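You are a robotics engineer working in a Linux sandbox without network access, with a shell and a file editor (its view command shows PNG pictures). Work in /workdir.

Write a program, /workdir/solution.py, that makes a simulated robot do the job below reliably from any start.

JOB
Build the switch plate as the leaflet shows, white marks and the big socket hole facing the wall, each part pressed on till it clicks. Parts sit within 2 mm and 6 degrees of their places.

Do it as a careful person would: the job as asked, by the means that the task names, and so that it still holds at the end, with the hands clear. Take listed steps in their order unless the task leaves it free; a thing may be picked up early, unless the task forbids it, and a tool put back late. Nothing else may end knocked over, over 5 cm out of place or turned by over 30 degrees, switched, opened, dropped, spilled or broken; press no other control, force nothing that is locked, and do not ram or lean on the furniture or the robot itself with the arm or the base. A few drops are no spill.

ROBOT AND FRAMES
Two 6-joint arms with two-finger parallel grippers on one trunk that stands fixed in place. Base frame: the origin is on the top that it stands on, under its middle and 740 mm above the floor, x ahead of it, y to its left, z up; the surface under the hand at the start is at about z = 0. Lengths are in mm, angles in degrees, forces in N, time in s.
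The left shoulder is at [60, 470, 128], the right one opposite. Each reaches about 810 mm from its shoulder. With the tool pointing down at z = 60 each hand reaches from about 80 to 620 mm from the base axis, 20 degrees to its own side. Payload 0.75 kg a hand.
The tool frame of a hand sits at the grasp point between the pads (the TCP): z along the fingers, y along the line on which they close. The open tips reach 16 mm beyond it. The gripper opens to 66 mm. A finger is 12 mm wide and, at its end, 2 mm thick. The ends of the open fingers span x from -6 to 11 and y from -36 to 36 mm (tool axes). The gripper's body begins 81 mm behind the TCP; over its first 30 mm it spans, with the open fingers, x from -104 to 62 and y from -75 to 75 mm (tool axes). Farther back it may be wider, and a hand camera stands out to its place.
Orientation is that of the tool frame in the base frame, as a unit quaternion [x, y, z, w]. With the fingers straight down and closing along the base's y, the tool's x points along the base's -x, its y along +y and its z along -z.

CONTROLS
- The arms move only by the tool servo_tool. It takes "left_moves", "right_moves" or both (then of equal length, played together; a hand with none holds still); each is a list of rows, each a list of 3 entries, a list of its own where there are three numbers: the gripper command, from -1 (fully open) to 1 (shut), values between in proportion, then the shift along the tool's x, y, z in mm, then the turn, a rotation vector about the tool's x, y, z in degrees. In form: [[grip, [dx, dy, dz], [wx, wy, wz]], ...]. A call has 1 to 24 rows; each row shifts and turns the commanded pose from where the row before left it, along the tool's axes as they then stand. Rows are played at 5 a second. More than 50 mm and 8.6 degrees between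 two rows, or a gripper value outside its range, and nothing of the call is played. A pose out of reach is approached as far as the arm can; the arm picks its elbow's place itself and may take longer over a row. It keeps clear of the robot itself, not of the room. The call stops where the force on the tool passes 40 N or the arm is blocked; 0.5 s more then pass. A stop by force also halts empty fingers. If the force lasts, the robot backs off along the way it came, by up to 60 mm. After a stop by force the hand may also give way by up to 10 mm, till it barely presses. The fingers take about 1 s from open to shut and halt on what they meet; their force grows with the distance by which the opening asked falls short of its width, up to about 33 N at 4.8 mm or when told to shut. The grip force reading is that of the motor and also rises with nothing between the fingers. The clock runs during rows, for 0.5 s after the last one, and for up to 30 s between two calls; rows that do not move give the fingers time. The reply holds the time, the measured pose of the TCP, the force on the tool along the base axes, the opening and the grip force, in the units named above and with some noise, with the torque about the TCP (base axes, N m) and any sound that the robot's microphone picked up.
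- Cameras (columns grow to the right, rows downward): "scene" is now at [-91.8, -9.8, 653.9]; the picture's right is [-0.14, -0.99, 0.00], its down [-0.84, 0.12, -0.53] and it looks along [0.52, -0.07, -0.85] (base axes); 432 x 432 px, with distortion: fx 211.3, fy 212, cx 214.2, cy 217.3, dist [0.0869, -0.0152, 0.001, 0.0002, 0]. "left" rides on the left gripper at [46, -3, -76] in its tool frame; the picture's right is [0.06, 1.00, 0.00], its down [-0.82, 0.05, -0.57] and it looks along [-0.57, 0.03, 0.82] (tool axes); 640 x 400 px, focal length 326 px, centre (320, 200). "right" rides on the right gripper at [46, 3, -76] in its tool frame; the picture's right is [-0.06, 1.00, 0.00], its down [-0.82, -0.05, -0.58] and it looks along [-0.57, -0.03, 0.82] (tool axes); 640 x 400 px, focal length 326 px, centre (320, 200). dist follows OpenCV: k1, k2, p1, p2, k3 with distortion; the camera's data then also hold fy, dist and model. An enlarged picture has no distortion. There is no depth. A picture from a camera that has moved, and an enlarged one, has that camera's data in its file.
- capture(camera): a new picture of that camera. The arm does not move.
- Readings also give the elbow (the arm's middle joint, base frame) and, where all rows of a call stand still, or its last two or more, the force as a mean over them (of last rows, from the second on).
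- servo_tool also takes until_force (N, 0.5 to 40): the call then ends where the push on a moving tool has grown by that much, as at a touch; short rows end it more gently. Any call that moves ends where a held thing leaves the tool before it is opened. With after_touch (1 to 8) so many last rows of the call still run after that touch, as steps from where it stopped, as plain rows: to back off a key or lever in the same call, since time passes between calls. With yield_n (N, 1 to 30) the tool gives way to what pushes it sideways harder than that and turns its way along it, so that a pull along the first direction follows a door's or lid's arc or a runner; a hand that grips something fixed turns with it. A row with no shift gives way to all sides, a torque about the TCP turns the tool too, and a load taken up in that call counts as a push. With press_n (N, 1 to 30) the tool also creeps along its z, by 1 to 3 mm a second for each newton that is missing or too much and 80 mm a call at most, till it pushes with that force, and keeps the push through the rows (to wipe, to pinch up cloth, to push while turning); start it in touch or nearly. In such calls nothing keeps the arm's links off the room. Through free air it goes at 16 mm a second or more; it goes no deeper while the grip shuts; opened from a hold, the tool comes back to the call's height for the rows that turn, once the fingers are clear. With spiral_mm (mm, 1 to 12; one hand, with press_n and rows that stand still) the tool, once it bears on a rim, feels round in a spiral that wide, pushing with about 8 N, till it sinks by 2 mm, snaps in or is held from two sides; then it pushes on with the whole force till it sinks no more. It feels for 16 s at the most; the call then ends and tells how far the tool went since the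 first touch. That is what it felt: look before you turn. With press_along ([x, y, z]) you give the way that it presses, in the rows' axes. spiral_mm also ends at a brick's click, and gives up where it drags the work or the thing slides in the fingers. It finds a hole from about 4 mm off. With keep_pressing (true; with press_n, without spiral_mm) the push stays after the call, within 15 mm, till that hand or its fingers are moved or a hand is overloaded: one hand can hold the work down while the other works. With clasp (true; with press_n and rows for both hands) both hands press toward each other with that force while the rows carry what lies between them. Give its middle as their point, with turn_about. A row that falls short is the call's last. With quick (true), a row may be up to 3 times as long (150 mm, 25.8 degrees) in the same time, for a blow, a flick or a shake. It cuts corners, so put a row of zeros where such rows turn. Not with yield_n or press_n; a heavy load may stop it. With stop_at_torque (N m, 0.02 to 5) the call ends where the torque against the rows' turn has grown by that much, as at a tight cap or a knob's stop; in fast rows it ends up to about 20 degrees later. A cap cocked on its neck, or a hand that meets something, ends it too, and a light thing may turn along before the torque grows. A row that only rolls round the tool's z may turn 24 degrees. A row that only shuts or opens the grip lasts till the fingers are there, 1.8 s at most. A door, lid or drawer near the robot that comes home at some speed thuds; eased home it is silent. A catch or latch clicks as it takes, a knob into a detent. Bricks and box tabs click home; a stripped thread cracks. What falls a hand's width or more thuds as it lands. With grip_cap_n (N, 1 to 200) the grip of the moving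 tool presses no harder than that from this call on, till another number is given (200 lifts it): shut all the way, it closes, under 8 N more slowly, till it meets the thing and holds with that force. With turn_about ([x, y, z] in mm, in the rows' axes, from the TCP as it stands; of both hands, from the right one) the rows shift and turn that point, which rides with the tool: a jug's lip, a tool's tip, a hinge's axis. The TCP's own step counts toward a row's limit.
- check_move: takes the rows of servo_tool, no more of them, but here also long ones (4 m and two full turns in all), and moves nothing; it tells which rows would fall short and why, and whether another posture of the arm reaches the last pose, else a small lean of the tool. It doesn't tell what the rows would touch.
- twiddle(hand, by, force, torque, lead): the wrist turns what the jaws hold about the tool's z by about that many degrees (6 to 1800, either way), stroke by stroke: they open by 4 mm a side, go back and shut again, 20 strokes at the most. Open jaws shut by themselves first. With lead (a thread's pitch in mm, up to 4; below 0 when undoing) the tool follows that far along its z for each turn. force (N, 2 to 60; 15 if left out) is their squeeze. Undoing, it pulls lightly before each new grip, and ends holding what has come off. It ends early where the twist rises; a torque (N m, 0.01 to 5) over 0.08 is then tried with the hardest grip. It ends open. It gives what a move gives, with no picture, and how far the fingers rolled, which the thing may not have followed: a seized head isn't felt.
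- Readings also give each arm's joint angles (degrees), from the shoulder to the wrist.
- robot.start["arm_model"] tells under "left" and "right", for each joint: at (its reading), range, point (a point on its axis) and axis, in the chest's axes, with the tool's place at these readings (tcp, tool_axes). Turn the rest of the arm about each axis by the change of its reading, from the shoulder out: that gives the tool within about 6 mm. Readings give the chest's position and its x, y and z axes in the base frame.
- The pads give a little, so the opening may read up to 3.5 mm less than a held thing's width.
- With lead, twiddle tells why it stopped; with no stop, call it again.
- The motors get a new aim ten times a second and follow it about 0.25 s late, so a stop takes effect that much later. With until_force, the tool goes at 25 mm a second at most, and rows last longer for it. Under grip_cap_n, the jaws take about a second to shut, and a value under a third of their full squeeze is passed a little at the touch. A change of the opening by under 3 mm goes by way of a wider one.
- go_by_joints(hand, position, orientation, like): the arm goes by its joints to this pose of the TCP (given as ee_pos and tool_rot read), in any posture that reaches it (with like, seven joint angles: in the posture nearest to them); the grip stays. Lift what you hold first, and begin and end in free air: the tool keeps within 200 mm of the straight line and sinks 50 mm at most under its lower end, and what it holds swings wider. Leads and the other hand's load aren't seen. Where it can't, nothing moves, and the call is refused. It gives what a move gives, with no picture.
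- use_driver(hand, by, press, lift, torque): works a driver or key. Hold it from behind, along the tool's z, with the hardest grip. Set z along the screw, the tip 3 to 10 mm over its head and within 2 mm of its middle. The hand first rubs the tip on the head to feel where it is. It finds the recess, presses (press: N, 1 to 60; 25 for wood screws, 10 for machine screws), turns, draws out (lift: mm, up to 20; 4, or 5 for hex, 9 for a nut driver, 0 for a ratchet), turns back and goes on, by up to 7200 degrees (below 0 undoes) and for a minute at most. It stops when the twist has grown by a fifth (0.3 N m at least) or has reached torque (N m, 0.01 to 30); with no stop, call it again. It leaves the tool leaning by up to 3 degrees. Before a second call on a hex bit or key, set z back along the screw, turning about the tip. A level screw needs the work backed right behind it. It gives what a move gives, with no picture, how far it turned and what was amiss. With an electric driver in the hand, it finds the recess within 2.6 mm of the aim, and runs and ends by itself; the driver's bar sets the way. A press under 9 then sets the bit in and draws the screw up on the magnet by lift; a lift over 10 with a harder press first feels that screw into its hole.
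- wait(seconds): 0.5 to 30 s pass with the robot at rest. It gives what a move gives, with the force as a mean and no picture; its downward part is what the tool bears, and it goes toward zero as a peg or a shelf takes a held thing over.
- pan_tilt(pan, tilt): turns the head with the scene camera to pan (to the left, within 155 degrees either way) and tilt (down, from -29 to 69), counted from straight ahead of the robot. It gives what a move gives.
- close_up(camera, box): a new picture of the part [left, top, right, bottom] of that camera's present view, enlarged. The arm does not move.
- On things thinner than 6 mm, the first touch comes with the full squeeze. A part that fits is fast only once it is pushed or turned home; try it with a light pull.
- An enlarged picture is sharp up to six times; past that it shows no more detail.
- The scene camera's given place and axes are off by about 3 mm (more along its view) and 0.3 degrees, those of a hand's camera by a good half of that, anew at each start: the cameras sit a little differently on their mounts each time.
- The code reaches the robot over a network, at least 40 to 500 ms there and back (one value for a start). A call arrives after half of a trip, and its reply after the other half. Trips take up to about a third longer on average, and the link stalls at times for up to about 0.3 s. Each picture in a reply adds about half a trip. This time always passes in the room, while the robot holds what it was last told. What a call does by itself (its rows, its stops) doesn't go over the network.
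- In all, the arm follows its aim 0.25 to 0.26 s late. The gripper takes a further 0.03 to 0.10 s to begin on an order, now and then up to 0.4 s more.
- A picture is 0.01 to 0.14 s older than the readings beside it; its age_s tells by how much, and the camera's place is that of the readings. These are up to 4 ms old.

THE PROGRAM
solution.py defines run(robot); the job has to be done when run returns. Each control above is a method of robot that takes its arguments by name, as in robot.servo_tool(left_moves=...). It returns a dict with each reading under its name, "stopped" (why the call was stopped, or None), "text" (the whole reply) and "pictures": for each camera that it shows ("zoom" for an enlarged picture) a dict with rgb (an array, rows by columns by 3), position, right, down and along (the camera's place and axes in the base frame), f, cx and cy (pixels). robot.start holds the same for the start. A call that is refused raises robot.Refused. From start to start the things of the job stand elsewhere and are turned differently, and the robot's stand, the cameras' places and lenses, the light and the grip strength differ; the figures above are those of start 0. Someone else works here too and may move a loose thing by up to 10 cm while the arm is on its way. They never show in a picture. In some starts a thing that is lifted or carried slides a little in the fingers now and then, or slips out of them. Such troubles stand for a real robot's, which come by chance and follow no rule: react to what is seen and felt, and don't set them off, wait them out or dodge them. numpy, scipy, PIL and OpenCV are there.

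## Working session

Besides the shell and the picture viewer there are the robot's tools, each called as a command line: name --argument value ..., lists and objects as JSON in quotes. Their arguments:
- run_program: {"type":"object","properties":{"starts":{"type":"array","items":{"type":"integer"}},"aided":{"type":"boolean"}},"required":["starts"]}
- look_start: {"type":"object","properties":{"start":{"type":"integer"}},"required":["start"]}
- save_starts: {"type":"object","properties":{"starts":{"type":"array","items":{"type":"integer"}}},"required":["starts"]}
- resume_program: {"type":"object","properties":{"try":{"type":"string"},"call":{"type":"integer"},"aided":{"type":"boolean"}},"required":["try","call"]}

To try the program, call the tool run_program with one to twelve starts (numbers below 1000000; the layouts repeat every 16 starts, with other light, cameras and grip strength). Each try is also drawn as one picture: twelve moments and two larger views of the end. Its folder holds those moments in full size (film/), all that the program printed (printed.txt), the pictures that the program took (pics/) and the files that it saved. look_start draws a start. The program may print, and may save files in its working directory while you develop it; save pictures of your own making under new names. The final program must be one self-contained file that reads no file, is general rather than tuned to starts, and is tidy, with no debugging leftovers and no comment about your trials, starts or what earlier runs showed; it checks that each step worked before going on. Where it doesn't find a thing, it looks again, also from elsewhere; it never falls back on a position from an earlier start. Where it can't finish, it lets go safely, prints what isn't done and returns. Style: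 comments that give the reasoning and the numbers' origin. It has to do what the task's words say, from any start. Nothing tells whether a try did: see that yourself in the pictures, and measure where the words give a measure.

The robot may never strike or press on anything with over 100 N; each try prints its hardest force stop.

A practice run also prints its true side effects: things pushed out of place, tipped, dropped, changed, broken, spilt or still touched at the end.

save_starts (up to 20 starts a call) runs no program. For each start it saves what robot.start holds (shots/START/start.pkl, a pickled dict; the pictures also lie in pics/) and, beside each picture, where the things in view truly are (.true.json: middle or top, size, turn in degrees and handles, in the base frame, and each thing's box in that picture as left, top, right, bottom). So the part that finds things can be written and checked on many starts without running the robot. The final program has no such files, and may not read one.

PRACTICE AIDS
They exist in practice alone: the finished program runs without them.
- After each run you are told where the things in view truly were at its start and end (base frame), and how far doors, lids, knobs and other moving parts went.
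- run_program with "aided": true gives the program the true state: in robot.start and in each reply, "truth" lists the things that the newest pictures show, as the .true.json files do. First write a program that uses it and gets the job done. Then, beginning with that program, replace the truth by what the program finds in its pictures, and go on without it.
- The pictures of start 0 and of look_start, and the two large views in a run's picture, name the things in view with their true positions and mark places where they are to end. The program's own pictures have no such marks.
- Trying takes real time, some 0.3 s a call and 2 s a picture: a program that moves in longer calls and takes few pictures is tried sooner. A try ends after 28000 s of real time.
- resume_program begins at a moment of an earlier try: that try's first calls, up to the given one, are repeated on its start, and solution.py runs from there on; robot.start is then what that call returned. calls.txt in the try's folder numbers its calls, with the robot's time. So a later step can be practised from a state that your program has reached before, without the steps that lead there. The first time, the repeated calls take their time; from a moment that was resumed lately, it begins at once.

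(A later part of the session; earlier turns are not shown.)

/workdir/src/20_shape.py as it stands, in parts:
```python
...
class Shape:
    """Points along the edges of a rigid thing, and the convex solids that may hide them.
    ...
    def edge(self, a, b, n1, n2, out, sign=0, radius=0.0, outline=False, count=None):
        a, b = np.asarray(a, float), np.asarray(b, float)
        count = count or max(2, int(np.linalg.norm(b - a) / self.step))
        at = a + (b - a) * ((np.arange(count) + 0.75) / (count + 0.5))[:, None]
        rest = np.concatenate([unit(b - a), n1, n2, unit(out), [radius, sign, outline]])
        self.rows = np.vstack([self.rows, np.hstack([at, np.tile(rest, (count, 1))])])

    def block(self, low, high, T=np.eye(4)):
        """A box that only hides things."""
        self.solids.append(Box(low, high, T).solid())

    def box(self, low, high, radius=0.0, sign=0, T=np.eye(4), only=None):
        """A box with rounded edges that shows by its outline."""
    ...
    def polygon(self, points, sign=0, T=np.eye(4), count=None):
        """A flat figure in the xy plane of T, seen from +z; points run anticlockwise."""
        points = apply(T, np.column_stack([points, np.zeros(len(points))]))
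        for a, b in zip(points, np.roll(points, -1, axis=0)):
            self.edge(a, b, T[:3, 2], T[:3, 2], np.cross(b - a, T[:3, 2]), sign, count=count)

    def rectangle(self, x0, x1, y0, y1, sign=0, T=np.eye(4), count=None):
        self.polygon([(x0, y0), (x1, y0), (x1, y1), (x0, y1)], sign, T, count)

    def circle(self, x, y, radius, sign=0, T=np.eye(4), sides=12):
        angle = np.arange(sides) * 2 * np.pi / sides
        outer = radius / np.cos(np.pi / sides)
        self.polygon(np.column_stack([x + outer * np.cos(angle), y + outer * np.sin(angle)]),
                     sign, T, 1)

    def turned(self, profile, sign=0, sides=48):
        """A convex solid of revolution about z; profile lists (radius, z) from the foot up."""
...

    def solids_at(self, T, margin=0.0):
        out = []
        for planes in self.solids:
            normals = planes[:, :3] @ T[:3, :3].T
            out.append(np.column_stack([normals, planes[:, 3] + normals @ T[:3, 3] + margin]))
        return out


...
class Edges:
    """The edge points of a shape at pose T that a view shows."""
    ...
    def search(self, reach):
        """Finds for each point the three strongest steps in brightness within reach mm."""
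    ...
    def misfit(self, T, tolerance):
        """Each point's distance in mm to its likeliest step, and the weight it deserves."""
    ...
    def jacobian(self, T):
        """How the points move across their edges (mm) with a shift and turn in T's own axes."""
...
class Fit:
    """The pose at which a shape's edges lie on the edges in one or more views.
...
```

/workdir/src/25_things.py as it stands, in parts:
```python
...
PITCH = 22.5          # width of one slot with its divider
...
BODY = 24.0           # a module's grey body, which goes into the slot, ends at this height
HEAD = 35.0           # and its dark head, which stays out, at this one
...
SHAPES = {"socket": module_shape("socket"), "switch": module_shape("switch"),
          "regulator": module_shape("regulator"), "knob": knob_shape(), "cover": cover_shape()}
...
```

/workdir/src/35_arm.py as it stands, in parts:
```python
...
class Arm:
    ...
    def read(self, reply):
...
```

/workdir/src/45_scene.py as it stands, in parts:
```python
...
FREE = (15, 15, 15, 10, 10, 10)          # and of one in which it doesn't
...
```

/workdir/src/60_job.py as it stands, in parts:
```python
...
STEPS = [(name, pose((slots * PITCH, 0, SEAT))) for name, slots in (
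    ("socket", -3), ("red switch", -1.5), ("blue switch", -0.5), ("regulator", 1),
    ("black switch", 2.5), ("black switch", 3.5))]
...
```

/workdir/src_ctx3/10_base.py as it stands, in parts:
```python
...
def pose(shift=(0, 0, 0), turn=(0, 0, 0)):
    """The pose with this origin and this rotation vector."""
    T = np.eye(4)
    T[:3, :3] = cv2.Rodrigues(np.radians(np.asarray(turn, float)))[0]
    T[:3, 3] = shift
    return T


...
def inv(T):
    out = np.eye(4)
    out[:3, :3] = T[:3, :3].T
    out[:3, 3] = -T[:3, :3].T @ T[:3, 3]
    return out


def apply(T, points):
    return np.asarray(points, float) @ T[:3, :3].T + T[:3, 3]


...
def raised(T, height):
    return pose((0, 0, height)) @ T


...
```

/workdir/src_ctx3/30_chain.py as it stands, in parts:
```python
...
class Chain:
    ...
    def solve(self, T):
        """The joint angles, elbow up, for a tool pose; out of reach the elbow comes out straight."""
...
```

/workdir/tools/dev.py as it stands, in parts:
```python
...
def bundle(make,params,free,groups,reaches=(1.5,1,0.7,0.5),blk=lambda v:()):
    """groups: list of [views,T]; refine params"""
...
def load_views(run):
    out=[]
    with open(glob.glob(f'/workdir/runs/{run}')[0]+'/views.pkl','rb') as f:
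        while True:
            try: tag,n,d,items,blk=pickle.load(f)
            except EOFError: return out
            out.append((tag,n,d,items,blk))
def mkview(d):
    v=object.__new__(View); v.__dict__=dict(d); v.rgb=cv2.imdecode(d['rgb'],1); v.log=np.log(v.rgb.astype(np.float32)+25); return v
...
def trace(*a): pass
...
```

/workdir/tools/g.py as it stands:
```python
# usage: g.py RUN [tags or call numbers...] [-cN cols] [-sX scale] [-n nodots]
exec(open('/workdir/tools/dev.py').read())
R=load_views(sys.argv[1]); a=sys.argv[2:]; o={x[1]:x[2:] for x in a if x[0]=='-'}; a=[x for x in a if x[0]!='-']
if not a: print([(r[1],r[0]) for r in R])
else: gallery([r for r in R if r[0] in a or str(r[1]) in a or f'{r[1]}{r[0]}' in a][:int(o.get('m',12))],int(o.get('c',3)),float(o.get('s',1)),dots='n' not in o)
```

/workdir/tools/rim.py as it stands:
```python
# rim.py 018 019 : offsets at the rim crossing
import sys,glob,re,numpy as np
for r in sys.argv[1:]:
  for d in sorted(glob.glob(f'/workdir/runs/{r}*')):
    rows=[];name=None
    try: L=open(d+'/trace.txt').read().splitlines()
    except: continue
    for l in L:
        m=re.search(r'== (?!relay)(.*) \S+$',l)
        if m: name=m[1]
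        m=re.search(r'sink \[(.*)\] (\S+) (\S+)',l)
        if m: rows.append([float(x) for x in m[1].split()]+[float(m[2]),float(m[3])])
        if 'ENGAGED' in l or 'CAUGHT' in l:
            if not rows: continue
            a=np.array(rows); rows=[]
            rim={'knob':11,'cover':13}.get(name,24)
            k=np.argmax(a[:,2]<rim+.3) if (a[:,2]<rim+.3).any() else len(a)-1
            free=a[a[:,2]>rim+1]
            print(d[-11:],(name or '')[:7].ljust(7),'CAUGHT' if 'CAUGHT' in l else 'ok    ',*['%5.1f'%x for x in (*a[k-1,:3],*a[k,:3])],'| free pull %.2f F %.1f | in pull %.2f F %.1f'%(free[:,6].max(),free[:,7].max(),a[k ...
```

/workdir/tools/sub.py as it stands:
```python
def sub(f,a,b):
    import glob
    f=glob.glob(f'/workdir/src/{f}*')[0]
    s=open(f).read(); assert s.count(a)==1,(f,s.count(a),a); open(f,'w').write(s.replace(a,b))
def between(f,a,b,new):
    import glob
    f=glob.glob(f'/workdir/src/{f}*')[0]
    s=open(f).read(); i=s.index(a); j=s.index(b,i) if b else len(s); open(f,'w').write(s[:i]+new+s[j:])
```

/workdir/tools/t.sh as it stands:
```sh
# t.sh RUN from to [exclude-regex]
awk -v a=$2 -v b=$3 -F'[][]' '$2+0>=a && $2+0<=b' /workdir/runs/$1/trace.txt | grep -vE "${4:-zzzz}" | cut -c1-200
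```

run_program --starts '[105,106,107,109,110,111]'

```text
start 105: the program ran to its end; ended at 3544 s after 2934 calls; force stops 0; side effects: none; picture: runs/021_start105/film.png
truly, at the start (base frame, mm): socket module middle [53.0, -112.0, 18.0], turned -93.0 degrees; red switch module middle [91.0, -268.0, 19.0], turned 103.0 degrees; blue switch module middle [222.0, 107.0, 19.0], turned 45.0 degrees; fan regulator module middle [120.0, -186.0, 23.0], turned 35.0 degrees; black switch module middle [113.0, 27.0, 19.0], turned 119.0 degrees; black switch module middle [295.0, -301.0, 19.0], turned 38.0 degrees; fan knob middle [391.0, 181.0, 8.0], turned 26.0 degrees; cover plate middle [374.0, -21.0, 19.0], turned -79.0 degrees; cover rest middle [376.0, -91.0, 8.0], turned -91.0 degrees; switch plate leaflet middle [582.0, -85.0, 133.0], turned -91.0 degrees; parts bin middle [570.0, 400.0, 63.0], turned -90.0 degrees
truly, at the end (base frame, mm): socket module middle [240.0, -32.0, 40.0], turned -90.0 degrees; red switch module middle [240.0, -66.0, 41.0], turned -90.0 degrees; blue switch module middle [240.0, -89.0, 41.0], turned -90.0 degrees; fan regulator module middle [240.0, -122.0, 45.0], turned -90.0 degrees; black switch module middle [240.0, -156.0, 42.0], turned -90.0 degrees; black switch module middle [111.0, -101.0, 19.0], turned 80.0 degrees; fan knob middle [391.0, 181.0, 8.0], turned 26.0 degrees; cover plate middle [374.0, -21.0, 19.0], turned -79.0 degrees; parts bin middle [570.0, 400.0, 63.0], turned -90.0 degrees; insulating tape middle [570.0, -550.0, 10.0], turned -90.0 degrees
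Setback: the black switch doesn't go in
Setback: the black switch doesn't go in
Setback: the black switch doesn't go in
Setback: the black switch doesn't go in
Setback: the black switch doesn't go in
Setback: the black switch doesn't go in
Not built in: black switch, knob, cover

start 106: the program ran to its end; ended at 1406 s after 950 calls; force stops 0; side effects: none; picture: runs/021_start106/film.png
truly, at the start (base frame, mm): socket module middle [480.0, 308.0, 18.0], turned -50.0 degrees; red switch module middle [432.0, -330.0, 19.0], turned -170.0 degrees; blue switch module middle [307.0, 183.0, 19.0], turned 154.0 degrees; fan regulator module middle [368.0, -416.0, 23.0], turned 96.0 degrees; black switch module middle [425.0, 151.0, 19.0], turned 166.0 degrees; black switch module middle [210.0, -482.0, 19.0], turned -18.0 degrees; fan knob middle [215.0, 207.0, 8.0], turned -79.0 degrees; cover plate middle [476.0, -29.0, 21.0], turned -82.0 degrees; insulating tape middle [670.0, -550.0, 10.0], turned -90.0 degrees; parts bin middle [670.0, 400.0, 63.0], turned -90.0 degrees
truly, at the end (base frame, mm): socket module middle [340.0, -33.0, 40.0], turned -90.0 degrees; red switch module middle [340.0, -66.0, 41.0], turned -90.0 degrees; blue switch module middle [340.0, -89.0, 41.0], turned -90.0 degrees; fan regulator module middle [340.0, -123.0, 45.0], turned -90.0 degrees; black switch module middle [340.0, -156.0, 41.0], turned -90.0 degrees; black switch module middle [340.0, -179.0, 41.0], turned -90.0 degrees; fan knob middle [340.0, -123.0, 66.0], turned -91.0 degrees; cover plate middle [340.0, -100.0, 51.0], turned -90.0 degrees; parts bin middle [670.0, 400.0, 63.0], turned -90.0 degrees
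Setback: the cover has slipped out of the fingers
Setback: the cover has slipped out of the fingers

start 107: the program crashed; ended at 113 s after 81 calls; force stops 0; side effects: none; picture: runs/021_start107/film.png
truly, at the start (base frame, mm): socket module middle [417.0, 120.0, 18.0], turned 7.0 degrees; red switch module middle [264.0, -69.0, 19.0], turned 95.0 degrees; blue switch module middle [179.0, 51.0, 19.0], turned -66.0 degrees; fan regulator module middle [341.0, -500.0, 23.0], turned -172.0 degrees; black switch module middle [227.0, -129.0, 19.0], turned -159.0 degrees; black switch module middle [221.0, -317.0, 19.0], turned 158.0 degrees; fan knob middle [296.0, 45.0, 8.0], turned -98.0 degrees; cover plate middle [407.0, -330.0, 12.0], turned -14.0 degrees; cover rest middle [522.0, -147.0, 8.0], turned -90.0 degrees; switch plate leaflet middle [702.0, -93.0, 133.0], turned -88.0 degrees
truly, at the end (base frame, mm): socket module middle [489.0, 65.0, 18.0], turned 12.0 degrees; red switch module middle [264.0, -69.0, 19.0], turned 95.0 degrees; blue switch module middle [179.0, 51.0, 19.0], turned -66.0 degrees; fan regulator module middle [341.0, -500.0, 23.0], turned -172.0 degrees; black switch module middle [227.0, -129.0, 19.0], turned -159.0 degrees; black switch module middle [221.0, -317.0, 19.0], turned 158.0 degrees; fan knob middle [296.0, 45.0, 8.0], turned -98.0 degrees; cover plate middle [407.0, -330.0, 12.0], turned -14.0 degrees; cover rest middle [522.0, -147.0, 8.0], turned -90.0 degrees; switch plate leaflet middle [702.0, -93.0, 133.0], turned -88.0 degrees; parts bin middle [720.0, 350.0, 63.0], turned -90.0 degrees
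Traceback (most recent call last):
  File "solution.py", line 1803, in run
    builder.build(*STEPS[len(built)])
    ~~~~~~~~~~~~~^^^^^^^^^^^^^^^^^^^^
  File "solution.py", line 1781, in build
    thing = self.put_in(name, place)
  File "solution.py", line 1738, in put_in
    elif not self.pick(arm, thing, grip):
             ~~~~~~~~~^^^^^^^^^^^^^^^^^^
  File "solution.py", line 1423, in pick
    self.sight(arm, thing, 20)
    ~~~~~~~~~~^^^^^^^^^^^^^^^^
  File "solution.py", line 1385, in sight
    fits.append(refined(any_attitude(view, thing.name, thing.middle(), reach, blockers).T))
                        ~~~~~~~~~~~~^^^^^^^^^^^^^^^^^^^^^^^^^^^^^^^^^^^^^^^^^^^^^^^^^^^
  File "solution.py", line 1160, in any_attitude
    fits = [Fit([view], thing.shape, poses[0], FREE, ())]
            ~~~^^^^^^^^^^^^^^^^^^^^^^^^^^^^^^^^^^^^^^^^^
  File "solution.py", line 380, in __init__
    off, weight = map(np.concatenate, zip(*(e.misfit(T, 0.3) for e in sets)))
                                                                      ^^^^
UnboundLocalError: cannot access local variable 'sets' where it is not associated with a value

start 109: the program ran to its end; ended at 1238 s after 793 calls; force stops 0; side effects: none; picture: runs/021_start109/film.png
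truly, at the start (base frame, mm): socket module middle [272.0, -102.0, 18.0], turned -34.0 degrees; red switch module middle [279.0, -224.0, 19.0], turned 48.0 degrees; blue switch module middle [242.0, 94.0, 19.0], turned -113.0 degrees; fan regulator module middle [471.0, -391.0, 23.0], turned 54.0 degrees; black switch module middle [343.0, 139.0, 19.0], turned 146.0 degrees; black switch module middle [345.0, -315.0, 19.0], turned 108.0 degrees; fan knob middle [482.0, 203.0, 8.0], turned -153.0 degrees; cover plate middle [512.0, 33.0, 15.0], turned 81.0 degrees; cover rest middle [532.0, -139.0, 8.0], turned -84.0 degrees; parts bin middle [720.0, 400.0, 63.0], turned -90.0 degrees; switch plate leaflet middle [731.0, -93.0, 133.0], turned -91.0 degrees
truly, at the end (base frame, mm): socket module middle [390.0, -32.0, 40.0], turned -90.0 degrees; red switch module middle [390.0, -66.0, 41.0], turned -90.0 degrees; blue switch module middle [390.0, -89.0, 41.0], turned -90.0 degrees; fan regulator module middle [390.0, -122.0, 45.0], turned -90.0 degrees; black switch module middle [343.0, 139.0, 19.0], turned 146.0 degrees; black switch module middle [390.0, -156.0, 41.0], turned -90.0 degrees; fan knob middle [482.0, 203.0, 8.0], turned -153.0 degrees; cover plate middle [512.0, 33.0, 15.0], turned 81.0 degrees
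Setback: the left hand's camera doesn't find the frame
Setback: the left hand's camera doesn't find the frame
Setback: the left hand's camera doesn't find the frame
Setback: the left hand's camera doesn't find the frame
Setback: the left hand's camera doesn't find the frame
Setback: the left hand's camera doesn't find the frame
Not built in: black switch, knob, cover

start 110: the program ran to its end; ended at 1310 s after 835 calls; force stops 0; side effects: none; picture: runs/021_start110/film.png
truly, at the start (base frame, mm): socket module middle [352.0, 113.0, 18.0], turned -155.0 degrees; red switch module middle [449.0, -450.0, 19.0], turned -154.0 degrees; blue switch module middle [466.0, 145.0, 19.0], turned -158.0 degrees; fan regulator module middle [470.0, -382.0, 23.0], turned -170.0 degrees; black switch module middle [579.0, 63.0, 19.0], turned 44.0 degrees; black switch module middle [433.0, -314.0, 19.0], turned -101.0 degrees; fan knob middle [286.0, 40.0, 8.0], turned 11.0 degrees; cover plate middle [206.0, -51.0, 5.0], turned -63.0 degrees; cover rest middle [535.0, -100.0, 8.0], turned -90.0 degrees; switch plate leaflet middle [713.0, -211.0, 133.0], turned -95.0 degrees
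truly, at the end (base frame, mm): socket module middle [390.0, -32.0, 40.0], turned -90.0 degrees; red switch module middle [390.0, -66.0, 41.0], turned -90.0 degrees; blue switch module middle [390.0, -89.0, 41.0], turned -90.0 degrees; fan regulator module middle [390.0, -122.0, 45.0], turned -90.0 degrees; black switch module middle [390.0, -179.0, 41.0], turned -90.0 degrees; black switch module middle [390.0, -156.0, 41.0], turned -90.0 degrees; fan knob middle [390.0, -122.0, 66.0], turned -90.0 degrees; cover plate middle [390.0, -100.0, 51.0], turned 90.0 degrees

start 111: the program crashed; ended at 400 s after 286 calls; force stops 0; side effects: none; picture: runs/021_start111/film.png
truly, at the start (base frame, mm): socket module middle [369.0, 146.0, 18.0], turned 83.0 degrees; red switch module middle [245.0, -77.0, 19.0], turned 47.0 degrees; blue switch module middle [160.0, -116.0, 19.0], turned -89.0 degrees; fan regulator module middle [429.0, -401.0, 23.0], turned 50.0 degrees; black switch module middle [489.0, 135.0, 19.0], turned 24.0 degrees; black switch module middle [201.0, -212.0, 19.0], turned 44.0 degrees; fan knob middle [250.0, 160.0, 8.0], turned -131.0 degrees; cover plate middle [466.0, -167.0, 17.0], turned 90.0 degrees; cover rest middle [468.0, -132.0, 8.0], turned -91.0 degrees; switch plate leaflet middle [658.0, -125.0, 133.0], turned -94.0 degrees
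truly, at the end (base frame, mm): socket module middle [340.0, -82.0, 40.0], turned -90.0 degrees; red switch module middle [340.0, -116.0, 41.0], turned -90.0 degrees; blue switch module middle [127.0, -209.0, 19.0], turned -97.0 degrees; fan regulator module middle [429.0, -401.0, 23.0], turned 50.0 degrees; black switch module middle [489.0, 135.0, 19.0], turned 24.0 degrees; black switch module middle [201.0, -212.0, 19.0], turned 44.0 degrees; fan knob middle [250.0, 160.0, 8.0], turned -131.0 degrees; cover plate middle [466.0, -167.0, 17.0], turned 90.0 degrees; cover rest middle [468.0, -132.0, 8.0], turned -91.0 degrees; parts bin middle [670.0, 350.0, 63.0], turned -90.0 degrees
Traceback (most recent call last):
  File "solution.py", line 1803, in run
    builder.build(*STEPS[len(built)])
    ~~~~~~~~~~~~~^^^^^^^^^^^^^^^^^^^^
  File "solution.py", line 1781, in build
    thing = self.put_in(name, place)
  File "solution.py", line 1738, in put_in
    elif not self.pick(arm, thing, grip):
             ~~~~~~~~~^^^^^^^^^^^^^^^^^^
  File "solution.py", line 1423, in pick
    self.sight(arm, thing, 20)
    ~~~~~~~~~~^^^^^^^^^^^^^^^^
  File "solution.py", line 1385, in sight
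    fits.append(refined(any_attitude(view, thing.name, thing.middle(), reach, blockers).T))
                        ~~~~~~~~~~~~^^^^^^^^^^^^^^^^^^^^^^^^^^^^^^^^^^^^^^^^^^^^^^^^^^^
  File "solution.py", line 1160, in any_attitude
    fits = [Fit([view], thing.shape, poses[0], FREE, ())]
            ~~~^^^^^^^^^^^^^^^^^^^^^^^^^^^^^^^^^^^^^^^^^
  File "solution.py", line 380, in __init__
    off, weight = map(np.concatenate, zip(*(e.misfit(T, 0.3) for e in sets)))
                                                                      ^^^^
UnboundLocalError: cannot access local variable 'sets' where it is not associated with a value
```

```bash
cd /workdir && python3 tools/rim.py 021_start105 | cut -c1-150 | head -22; grep -E "CAUGHT|inspect|PRESSED" runs/021_start105/trace.txt | head -24
```

```text
21_start105 socket  ok       0.6   0.0  25.2   0.7   0.1  23.1 | free pull 0.87 F 4.8 | in pull 0.71 F 2.8 | end   0.6  -0.6  -1.0  -2.5
21_start105 red swi ok      -0.3   0.1  24.3  -0.3   0.2  24.1 | free pull 1.08 F 3.6 | in pull 1.31 F 7.8 | end   0.7  -0.1  -0.9  -2.1
21_start105 blue sw ok      -0.2   0.1  24.4  -0.2   0.2  24.1 | free pull 1.18 F 2.9 | in pull 1.11 F 7.0 | end  -0.6  -0.3  -1.0  -2.0
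21_start105 regulat ok      -0.4   0.1  24.4   0.4  -0.2  20.3 | free pull 0.80 F 3.4 | in pull 0.93 F 4.0 | end   0.2  -0.1  -0.6  -1.1
21_start105 black s ok      -0.6   0.1  26.4   0.2  -0.4  24.3 | free pull 0.85 F 4.0 | in pull 0.89 F 7.7 | end   0.7  -0.3  -1.0  -1.6
21_start105 black s CAUGHT  -0.1   0.4  25.4   0.7   0.1  23.7 | free pull 0.94 F 4.0 | in pull 1.58 F 12.5 | end  -0.6   0.5  -0.7  -0.7
21_start105 black s CAUGHT  -1.2   0.3  24.9  -0.4   0.6  24.3 | free pull 0.86 F 4.2 | in pull 1.36 F 6.9 | end  -1.3  -0.1  -0.8  -1.1
21_start105 black s CAUGHT   0.5  -0.3  25.0   0.1  -0.4  23.8 | free pull 0.92 F 4.3 | in pull 1.59 F 13.3 | end  -0.3   0.2  -0.9  -1.0
21_start105 black s CAUGHT   0.2   0.3  24.9   0.5  -0.0  23.7 | free pull 0.90 F 4.2 | in pull 1.90 F 14.4 | end  -1.0   0.8  -0.4  -1.0
21_start105 black s CAUGHT  -0.5   0.6  24.5  -0.5   0.5  24.3 | free pull 0.99 F 4.0 | in pull 1.14 F 10.4 | end  -2.6  -0.5  -0.2  -0.3
21_start105 black s CAUGHT   0.0   0.1  25.2  -0.2   0.2  24.0 | free pull 0.93 F 4.0 | in pull 1.39 F 13.2 | end  -0.6   0.4  -0.6  -0.9
21_start105 black s CAUGHT  -0.4   0.1  24.5  -0.4   0.2  24.2 | free pull 0.88 F 3.8 | in pull 0.97 F 12.2 | end  -0.7   0.5  -0.5  -0.8
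21_start105 black s CAUGHT   0.7  -0.2  24.4   0.1  -0.3  23.3 | free pull 1.05 F 3.8 | in pull 1.12 F 8.2 | end  -1.2  -1.1  -1.6  -1.5
21_start105 black s CAUGHT  -0.2   0.1  24.4  -0.6   0.4  24.1 | free pull 0.94 F 3.3 | in pull 0.93 F 11.6 | end  -0.6   0.4  -1.0  -1.4
21_start105 black s CAUGHT   0.8  -0.3  24.9  -0.2   0.6  24.2 | free pull 0.86 F 4.0 | in pull 1.05 F 7.6 | end  -1.2   1.1  -0.6  -1.3
21_start105 black s CAUGHT  -0.4   0.0  24.8  -0.6   0.4  23.9 | free pull 0.81 F 3.9 | in pull 1.15 F 7.1 | end  -2.3   0.1  -0.5  -0.4
21_start105 black s CAUGHT  -0.2   0.4  25.4   0.3   0.2  23.9 | free pull 0.97 F 3.6 | in pull 1.25 F 7.2 | end  -1.4  -0.3  -1.1  -1.3
21_start105 black s CAUGHT  -0.2   0.5  25.0  -0.7   0.8  23.9 | free pull 0.98 F 3.8 | in pull 1.67 F 13.7 | end  -1.3   1.2  -0.4  -0.8
21_start105 black s CAUGHT  -0.4  -0.3  24.3  -0.4  -0.2  24.1 | free pull 0.90 F 3.5 | in pull 1.34 F 10.1 | end  -2.6   1.0  -0.8  -0.8
21_start105 black s CAUGHT   0.5   0.2  24.5   0.2   0.2  24.0 | free pull 0.94 F 4.0 | in pull 1.51 F 13.2 | end  -0.4   0.6  -0.6  -1.2
21_start105 black s CAUGHT  -0.4   0.0  24.6  -1.0   0.5  23.6 | free pull 0.93 F 3.4 | in pull 1.04 F 6.7 | end  -2.6   0.0  -1.2  -1.3
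21_start105 black s CAUGHT   0.7   0.4  24.4  -0.9   1.1  24.0 | free pull 0.95 F 3.9 | in pull 1.48 F 13.1 | end  -1.2   1.1  -0.3  -0.8
[104] inspect socket 1.0 [ 0.5  -0.08  1.45  0.05 -0.06 -0.53]
[113] PRESSED socket -0.95 9 6.9 1
[189] inspect red switch 1.0 [ 0.86  0.08 13.17 -0.62 -2.55 -0.25]
[204] PRESSED red switch -1.49 18 14.1 1
[287] inspect blue switch 0.98 [-0.71  0.13 13.69 -1.92 -1.28  0.4 ]
[304] PRESSED blue switch -0.84 18 11.0 1
[370] inspect regulator 0.98 [-0.22  0.04  1.22  0.25  0.83 -0.11]
[380] PRESSED regulator -1.17 12 11.5 1
[459] inspect black switch 0.97 [ 0.63  0.43 14.61  0.56 -2.08 -0.37]
[475] PRESSED black switch -0.03 18 10.0 1
[528] CAUGHT black switch (0, 0) [-0.1   0.52 23.54 -0.56 -1.66 -0.22]
[565] CAUGHT black switch (-0.8, 0.3) [-2.71  0.24 12.75 -0.74 -0.11  0.12]
[596] CAUGHT black switch (0.8, 0) [ 0.89  0.02 23.98 -1.19 -1.78 -0.15]
[635] CAUGHT black switch (0, -0.8) [-0.04  0.18 23.29  0.02 -3.4   0.18]
[682] CAUGHT black switch (0, 0.8) [-2.75  0.19 13.33 -0.43  0.05  0.05]
[710] CAUGHT black switch (0, 0) [-0.15  0.14 23.68 -1.05 -1.66 -0.08]
[745] CAUGHT black switch (1.2, -1.2) [ 0.62 -0.73 24.02 -0.49 -0.99  0.04]
[792] CAUGHT black switch (-1.2, 1.2) [-2.84  0.15 13.27 -1.52 -0.66  0.26]
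[823] CAUGHT black switch (1.2, 1.2) [ 0.63  1.68 24.11 -0.76 -1.54 -0.21]
[865] CAUGHT black switch (-1.2, -1.2) [-2.83 -0.16 12.97 -0.6  -0.62 -0.03]
[943] CAUGHT black switch (0, 0) [-2.45  0.04 13.52 -0.58 -0.15  0.05]
[980] CAUGHT black switch (-0.8, 0.3) [-2.73  0.04 13.27 -1.04 -0.5   0.47]
[1013] CAUGHT black switch (0.8, 0) [ 0.16  1.01 23.79 -0.7  -2.   -0.25]
[1054] CAUGHT black switch (0, -0.8) [-2.76  0.09 13.44 -1.03 -0.58  0.05]
```

```bash
cd /workdir && sh tools/t.sh 021_start105 0 600 | grep -E "seat|offsets|mount|==" | cut -c1-130 | tail -32; python3 tools/g.py 021_start105 | tr ')' '\n' | grep -E "\((4[3-9][0-9]|5[0-2][0-9])," | tr '\n' ' '
```

```text
[41] offsets [ -0.01   0.28  -0.16   0.91  -3.55  -0.71 -10.55   0.54  -0.32] [1.75 1.83 0.39 0.13 0.12 0.15]
[47] offsets [ -0.22   0.35  -0.1    0.93  -3.68  -0.89 -12.66   1.24   0.24] [1.61 1.64 0.6  0.08 0.14 0.22]
[47] mount [-3.93  0.01  0.32 -0.05  0.04  0.1 ] 0.87
[47] offsets [ -0.19   0.1   -0.25   0.9   -3.08  -0.81 -11.84   3.42  -1.41] [0.42 0.71 0.25 0.06 0.08 0.11]
[50] == socket 0
[67] seat 0.91 49 [ 0.79  0.22 -0.24 -0.   -0.02  0.09]
[85] seat 0.93 51 [ 0.5   0.35 -0.18 -0.04 -0.05  0.03]
[103] seat 0.96 25 [ 0.95  0.16 -0.52 -0.   -0.07  0.13]
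[124] == red switch 0
[142] seat 0.94 136 [ 0.63  0.44 -0.25 -0.16 -0.01  0.18]
[162] seat 0.95 131 [ 0.65  0.42  0.18 -0.23  0.15  0.25]
[188] seat 0.96 100 [ 0.9   0.52 -0.25 -0.24  0.15  0.13]
[215] == blue switch 10
[240] seat 0.94 101 [-0.26  0.05 -0.5  -0.24 -0.1  -0.04]
[264] seat 0.99 160 [-0.96  0.2  -0.13 -0.17 -0.17 -0.03]
[286] seat 1.0 211 [-0.8   0.13 -0.17 -0.17 -0.18  0.  ]
[315] == regulator 0
[334] seat 0.95 100 [ 0.59  0.5  -0.02 -0.13  0.09  0.21]
[352] seat 0.97 119 [ 0.6   0.51 -0.08 -0.07  0.07  0.19]
[369] seat 0.98 93 [ 0.79  0.26 -0.19 -0.08  0.16  0.15]
[391] == black switch 0
[415] seat 0.94 137 [ 0.7   0.71 -0.18 -0.04  0.07  0.15]
[435] seat 0.9 129 [ 0.19  0.56 -0.01 -0.03  0.05  0.11]
[458] seat 0.97 129 [ 0.83  0.48 -0.23 -0.08  0.19  0.1 ]
[482] == black switch 0
[498] seat 0.88 29 [ 0.83  0.24 -0.24 -0.1   0.19  0.06]
[518] seat 1.0 21 [ 0.83  0.63  0.36 -0.1   0.17  0.08]
[532] seat 0.96 23 [ 0.83  0.28 -0.07 -0.11  0.2   0.06]
[549] seat 1.0 21 [ 0.83  0.41  0.12 -0.11  0.19  0.11]
[569] seat 0.96 23 [ 0.83  0.41 -0.22 -0.11  0.19  0.09]
[586] seat 1.0 21 [ 0.83  0.47  0.1  -0.11  0.16  0.08]
[600] seat 0.93 26 [ 0.83  0.49 -0.32 -0.13  0.17  0.11]
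, (434, 'hold' , (435, 'seat' , (452, 'hold' , (458, 'seat' , (459, 'inspect' , (485, 'sight' , (487, 'sight' , (494, 'hold' , (497, 'hold' , (498, 'seat' , (517, 'hold' , (518, 'seat' , (528, 'hold' 
```

```bash
cd /workdir && python3 tools/g.py 021_start105 435seat 459inspect 498seat 518seat -c2
```

```text
(no output)
```

View /workdir/out/a.png

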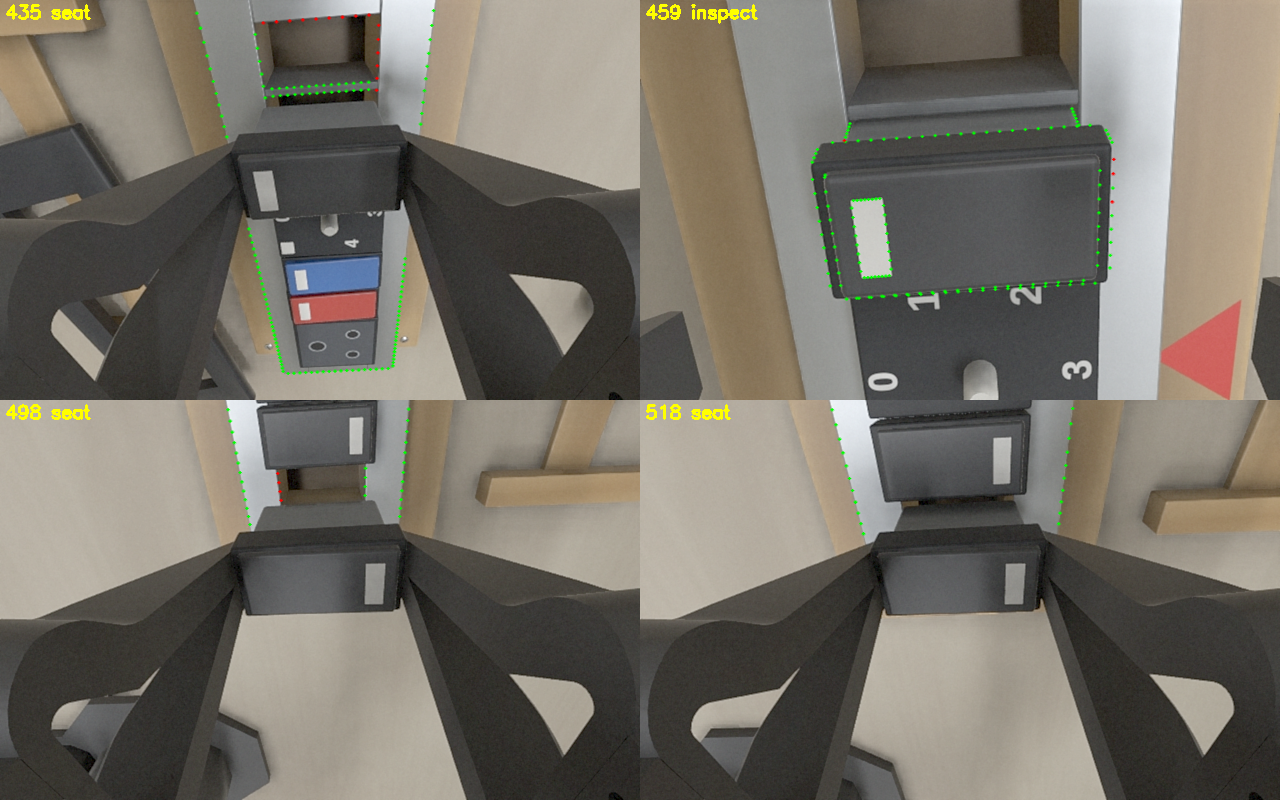

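```bash
cd /workdir && cat > /tmp/e.py <<'E'
exec(open('/workdir/tools/sub.py').read())
sub('45','''    fits = [Fit([view], thing.shape, poses[0], FREE, ())]
''','''    fits = [Fit([view], thing.shape, poses[0], FREE, (2,), blockers)]
''')
sub('20','''    def solids_at(self''','''    def add(self, other, T):
        """Joins another shape on, at pose T."""
        rows = other.rows.copy()
        rows[:, :15] = (rows[:, :15].reshape(-1, 3) @ T[:3, :3].T).reshape(-1, 15)
        rows[:, :3] += T[:3, 3]
        self.rows = np.vstack([self.rows, rows])
        self.solids += other.solids_at(T)

    def solids_at(self''')
E
python3 /tmp/e.py; cat > tools/geo_all.py <<'E'
exec(open('/workdir/tools/dev.py').read())
import re
def scaled(sh,s,c):
    o=Shape(1); o.rows=sh.rows.copy(); o.rows[:,:3]=(o.rows[:,:3]-c)*s+c
    o.solids=[np.column_stack([p[:,:3],(p[:,3]-p[:,:3]@c)*s+p[:,:3]@c]) for p in sh.solids]; return o
def make(n,hw,wh,dz,dt,ex,wx,zs,zw,zr,ss,sw,sr,dotx,bz,ty):
    shape = Shape(4); board = pose((0, ty, bz))
    shape.polygon([(-ex,-hw),(ex,-hw),(ex,hw),(-ex,hw)],count=40)
    shape.rectangle(-wx, wx, -wh, wh, 1,count=25)
    shape.polygon([(-13.2, -60.9), (13.2, -60.9), (0, -41.2)], 0, board, 6)
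    shape.block((-115.9, -36, -33), (115.9, 36, -3))
    for k, side in itertools.product((-2, -1, 0, 2, 3), (-1, 1)):
        x = k * PITCH + side * dt
        shape.edge((x, -18.5, dz), (x, 18.5, dz), (0, 0, 1), (0, 0, 1), (side, 0, 0), -1, count=14)
    for side in (-1, 1): shape.circle(side * dotx, 0, 2.7, 1)
    for name,place in STEPS[:n]:
        f=name.split()[-1]; z,s={'socket':(zs,ss),'switch':(zw,sw),'regulator':(zr,sr)}[f]
        shape.add(scaled(SHAPES[f],1+s/100,np.array([0,0,35.])),raised(place,z))
    return shape
groups=[]
for run in sys.argv[1:]:
    done=[int(m[1]) for m in re.finditer(r'\[(\d+)\] PRESSED \D+ -?[01]\.',open(f'runs/{run}/trace.txt').read())]
    cnt=collections.Counter()
    for tag,n,d,items,blk in load_views(run):
        k=sum(x<n for x in done)
        if tag=='seat' and k<=6 and cnt[k]<3:
            cnt[k]+=1; T=items[0][1]
            # drop blockers that are the built parts
            cs=[apply(T@p,c) for _,p in STEPS[:k] for c in ((0,0,30),(0,0,10),(0,0,35),(0,0,42))]
            blk=[b for b in blk if not any(np.all(b[:,:3]@c<b[:,3]) for c in cs)]
            groups.append([mkview(d),T,k,blk])
print(len(groups))
params=dict(hw=36,wh=19.37,dz=0,dt=1.25,ex=115.9,wx=88.8,zs=0,zw=1,zr=0,ss=0,sw=0,sr=0,dotx=104.3,bz=-33,ty=0); free=list(params); n=len(free)
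for reach in (1.5,1.2,1,0.7,0.7,0.5):
    shs=[make(k,**params) for k in range(7)]; alts=[[make(k,**{**params,p:params[p]+1e-4}) for p in free] for k in range(7)]
    H=np.eye(n)*1e-2; g=np.zeros(n); sh_=[]
    for G in groups:
        v,T,k,blk=G; f=Fit([v],shs[k],T,[20]*3+[10]*3,[reach,reach],blk); T=G[1]=f.T; sh_.append(f.share)
        e=Edges(v,shs[k],T,blk)
        if len(e.points)<20: continue
        e.search(reach); off,w=e.misfit(T,reach*.5); J=np.zeros((len(off),n)); P=e.jacobian(T)
        for i,a in enumerate(alts[k]):
            e2=Edges(v,a,T,blk)
            if len(e2.points)==len(e.points): J[:,i]=np.sum((e2.pixels-e.pixels)*e.normal,1)/e.scale/1e-4
        sw=np.sqrt(w)/(0.05+0.3/e.scale); J*=sw[:,None]; P*=sw[:,None]; r=off*sw
        M=np.eye(len(r))-P@np.linalg.solve(P.T@P+1e-3*np.eye(6),P.T)
        H+=J.T@M@J; g+=J.T@M@r
    d=np.linalg.solve(H,g)
    for p,x in zip(free,d): params[p]+=x
    print(' '.join(f'{p}={params[p]:.2f}' for p in free),'share',np.mean(sh_).round(3))
print(np.sqrt(np.diag(np.linalg.inv(H))))
E
python3 tools/geo_all.py 021_start105 021_start106 021_start109 021_start110 019_start12
```

```text
95
hw=35.92 wh=19.64 dz=0.17 dt=1.17 ex=115.92 wx=89.00 zs=-0.97 zw=-0.18 zr=-0.97 ss=0.41 sw=0.48 sr=0.32 dotx=104.38 bz=-33.00 ty=-0.07 share 0.852
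hw=35.85 wh=19.64 dz=0.04 dt=1.17 ex=115.80 wx=88.96 zs=-1.41 zw=-0.86 zr=-1.42 ss=0.55 sw=0.74 sr=0.44 dotx=104.29 bz=-33.13 ty=-0.02 share 0.939
hw=35.84 wh=19.64 dz=-0.01 dt=1.16 ex=115.80 wx=88.98 zs=-1.50 zw=-1.03 zr=-1.52 ss=0.61 sw=0.87 sr=0.50 dotx=104.30 bz=-33.18 ty=-0.03 share 0.955
hw=35.84 wh=19.64 dz=-0.01 dt=1.16 ex=115.82 wx=88.99 zs=-1.51 zw=-1.07 zr=-1.52 ss=0.64 sw=0.92 sr=0.53 dotx=104.34 bz=-33.18 ty=-0.06 share 0.957
hw=35.85 wh=19.64 dz=-0.01 dt=1.16 ex=115.85 wx=89.00 zs=-1.51 zw=-1.09 zr=-1.52 ss=0.66 sw=0.97 sr=0.57 dotx=104.38 bz=-33.20 ty=-0.08 share 0.958
hw=35.86 wh=19.64 dz=0.01 dt=1.17 ex=115.89 wx=89.00 zs=-1.49 zw=-1.08 zr=-1.50 ss=0.68 sw=1.00 sr=0.57 dotx=104.44 bz=-33.18 ty=-0.08 share 0.958
[0.01 0.01 0.03 0.   0.03 0.01 0.03 0.03 0.03 0.02 0.03 0.04 0.03 0.05 0.03]
```

```bash
cd /workdir && cat > tools/geo_mod.py <<'E'
exec(open('/workdir/tools/dev.py').read())
def mk(form):
  def make(hx,bx,by,zb,zf,rx=0,ry=0,rz=0,rt=0,mx=0,m0=0,m1=0,pl=0,y0=0,r0=0,x1=0,y1=0,r1=0,rw=0,ma=0,mb=0,sr=0,sz=0,pz=35.1):
    shape = Shape(2); shape.step=1.9873
    shape.box((-hx, -22.2, zb), (hx, 22.2, 34.9), 0.8)
    shape.box((-bx, -by, zf), (bx, by, BODY + 2), 0.7)
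    top = pose((0, 0, pz))
    if form == "switch":
        rocker = pose((0, 0, rz), (rt, 0, 0))
        shape.box((-rx, -ry, -4), (rx, ry, 0), 0.7, 0, rocker)
        shape.rectangle(-mx, mx, m0, m1, -1, rocker @ pose((0, 0, 0.15)), 8)
    elif form == "socket":
        shape.rectangle(-pl, pl, -pl, pl, -1, top, 12)
        for x, y, radius in ((0,y0,r0),(x1,y1,r1),(-x1,y1,r1)):
            shape.circle(x, y, radius, -1, top); shape.circle(x, y, radius - rw, 1, top)
    else:
        shape.rectangle(ma, mb, m0, m1, -1, top, 6)
        shape.turned([(sr, HEAD), (sr, sz-1), (sr-1, sz)], -1, 24)
    return shape
  return make
P={'switch':dict(hx=10.9,bx=9.55,by=19.0,zb=24,zf=0,rx=9.65,ry=20.1,rz=36.75,rt=2,mx=6.0,m0=11.9,m1=16.6),
 'socket':dict(hx=22.2,bx=20.85,by=19.0,zb=24,zf=0,pl=19.95,y0=10.4,r0=4.7,x1=9.5,y1=-8.8,r1=3.77,rw=.8),
 'regulator':dict(hx=22.2,bx=20.85,by=19.0,zb=24,zf=0,ma=-19.75,mb=-13.4,m0=15.4,m1=20.8,sr=3,sz=46)}
R=[r for run in sys.argv[1:] for r in load_views(run) if r[0] in('sight','inspect','hold') and r[1]<900]
for form,params in P.items():
    recs=[r for r in R if r[3][0][0]==form]; recs=[r for r in recs if r[0]!='hold']+[r for r in recs if r[0]=='hold'][::4]
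    groups=[];B={}
    for tag,n,d,items,blk in recs:
        v=mkview(d); B[id(v)]=blk; groups.append([[v],items[0][1]])
    print(form,len(groups)); bundle(mk(form),params,list(params),groups,blk=lambda v:B[id(v)])
E
python3 tools/geo_mod.py 021_start105 021_start106 021_start109 021_start110 019_start12
```

```text
switch 102
hx=10.93(0.00) bx=9.51(0.01) by=18.84(0.01) zb=23.77(0.02) zf=0.46(0.04) rx=9.67(0.00) ry=20.27(0.00) rz=36.84(0.01) rt=1.39(0.02) mx=6.17(0.00) m0=11.86(0.00) m1=16.60(0.00) rms 0.45
socket 28
hx=22.22(0.01) bx=20.86(0.03) by=18.85(0.02) zb=23.86(0.02) zf=0.05(0.08) pl=20.08(0.00) y0=10.45(0.01) r0=4.75(0.01) x1=9.53(0.01) y1=-8.86(0.01) r1=3.80(0.00) rw=0.81(0.01) rms 0.24
regulator 20
hx=22.23(0.01) bx=20.88(0.06) by=18.78(0.05) zb=23.76(0.06) zf=-0.00(0.31) ma=-19.73(0.02) mb=-13.41(0.02) m0=15.40(0.01) m1=20.70(0.01) sr=3.06(0.01) sz=44.77(0.04) rms 0.26
```

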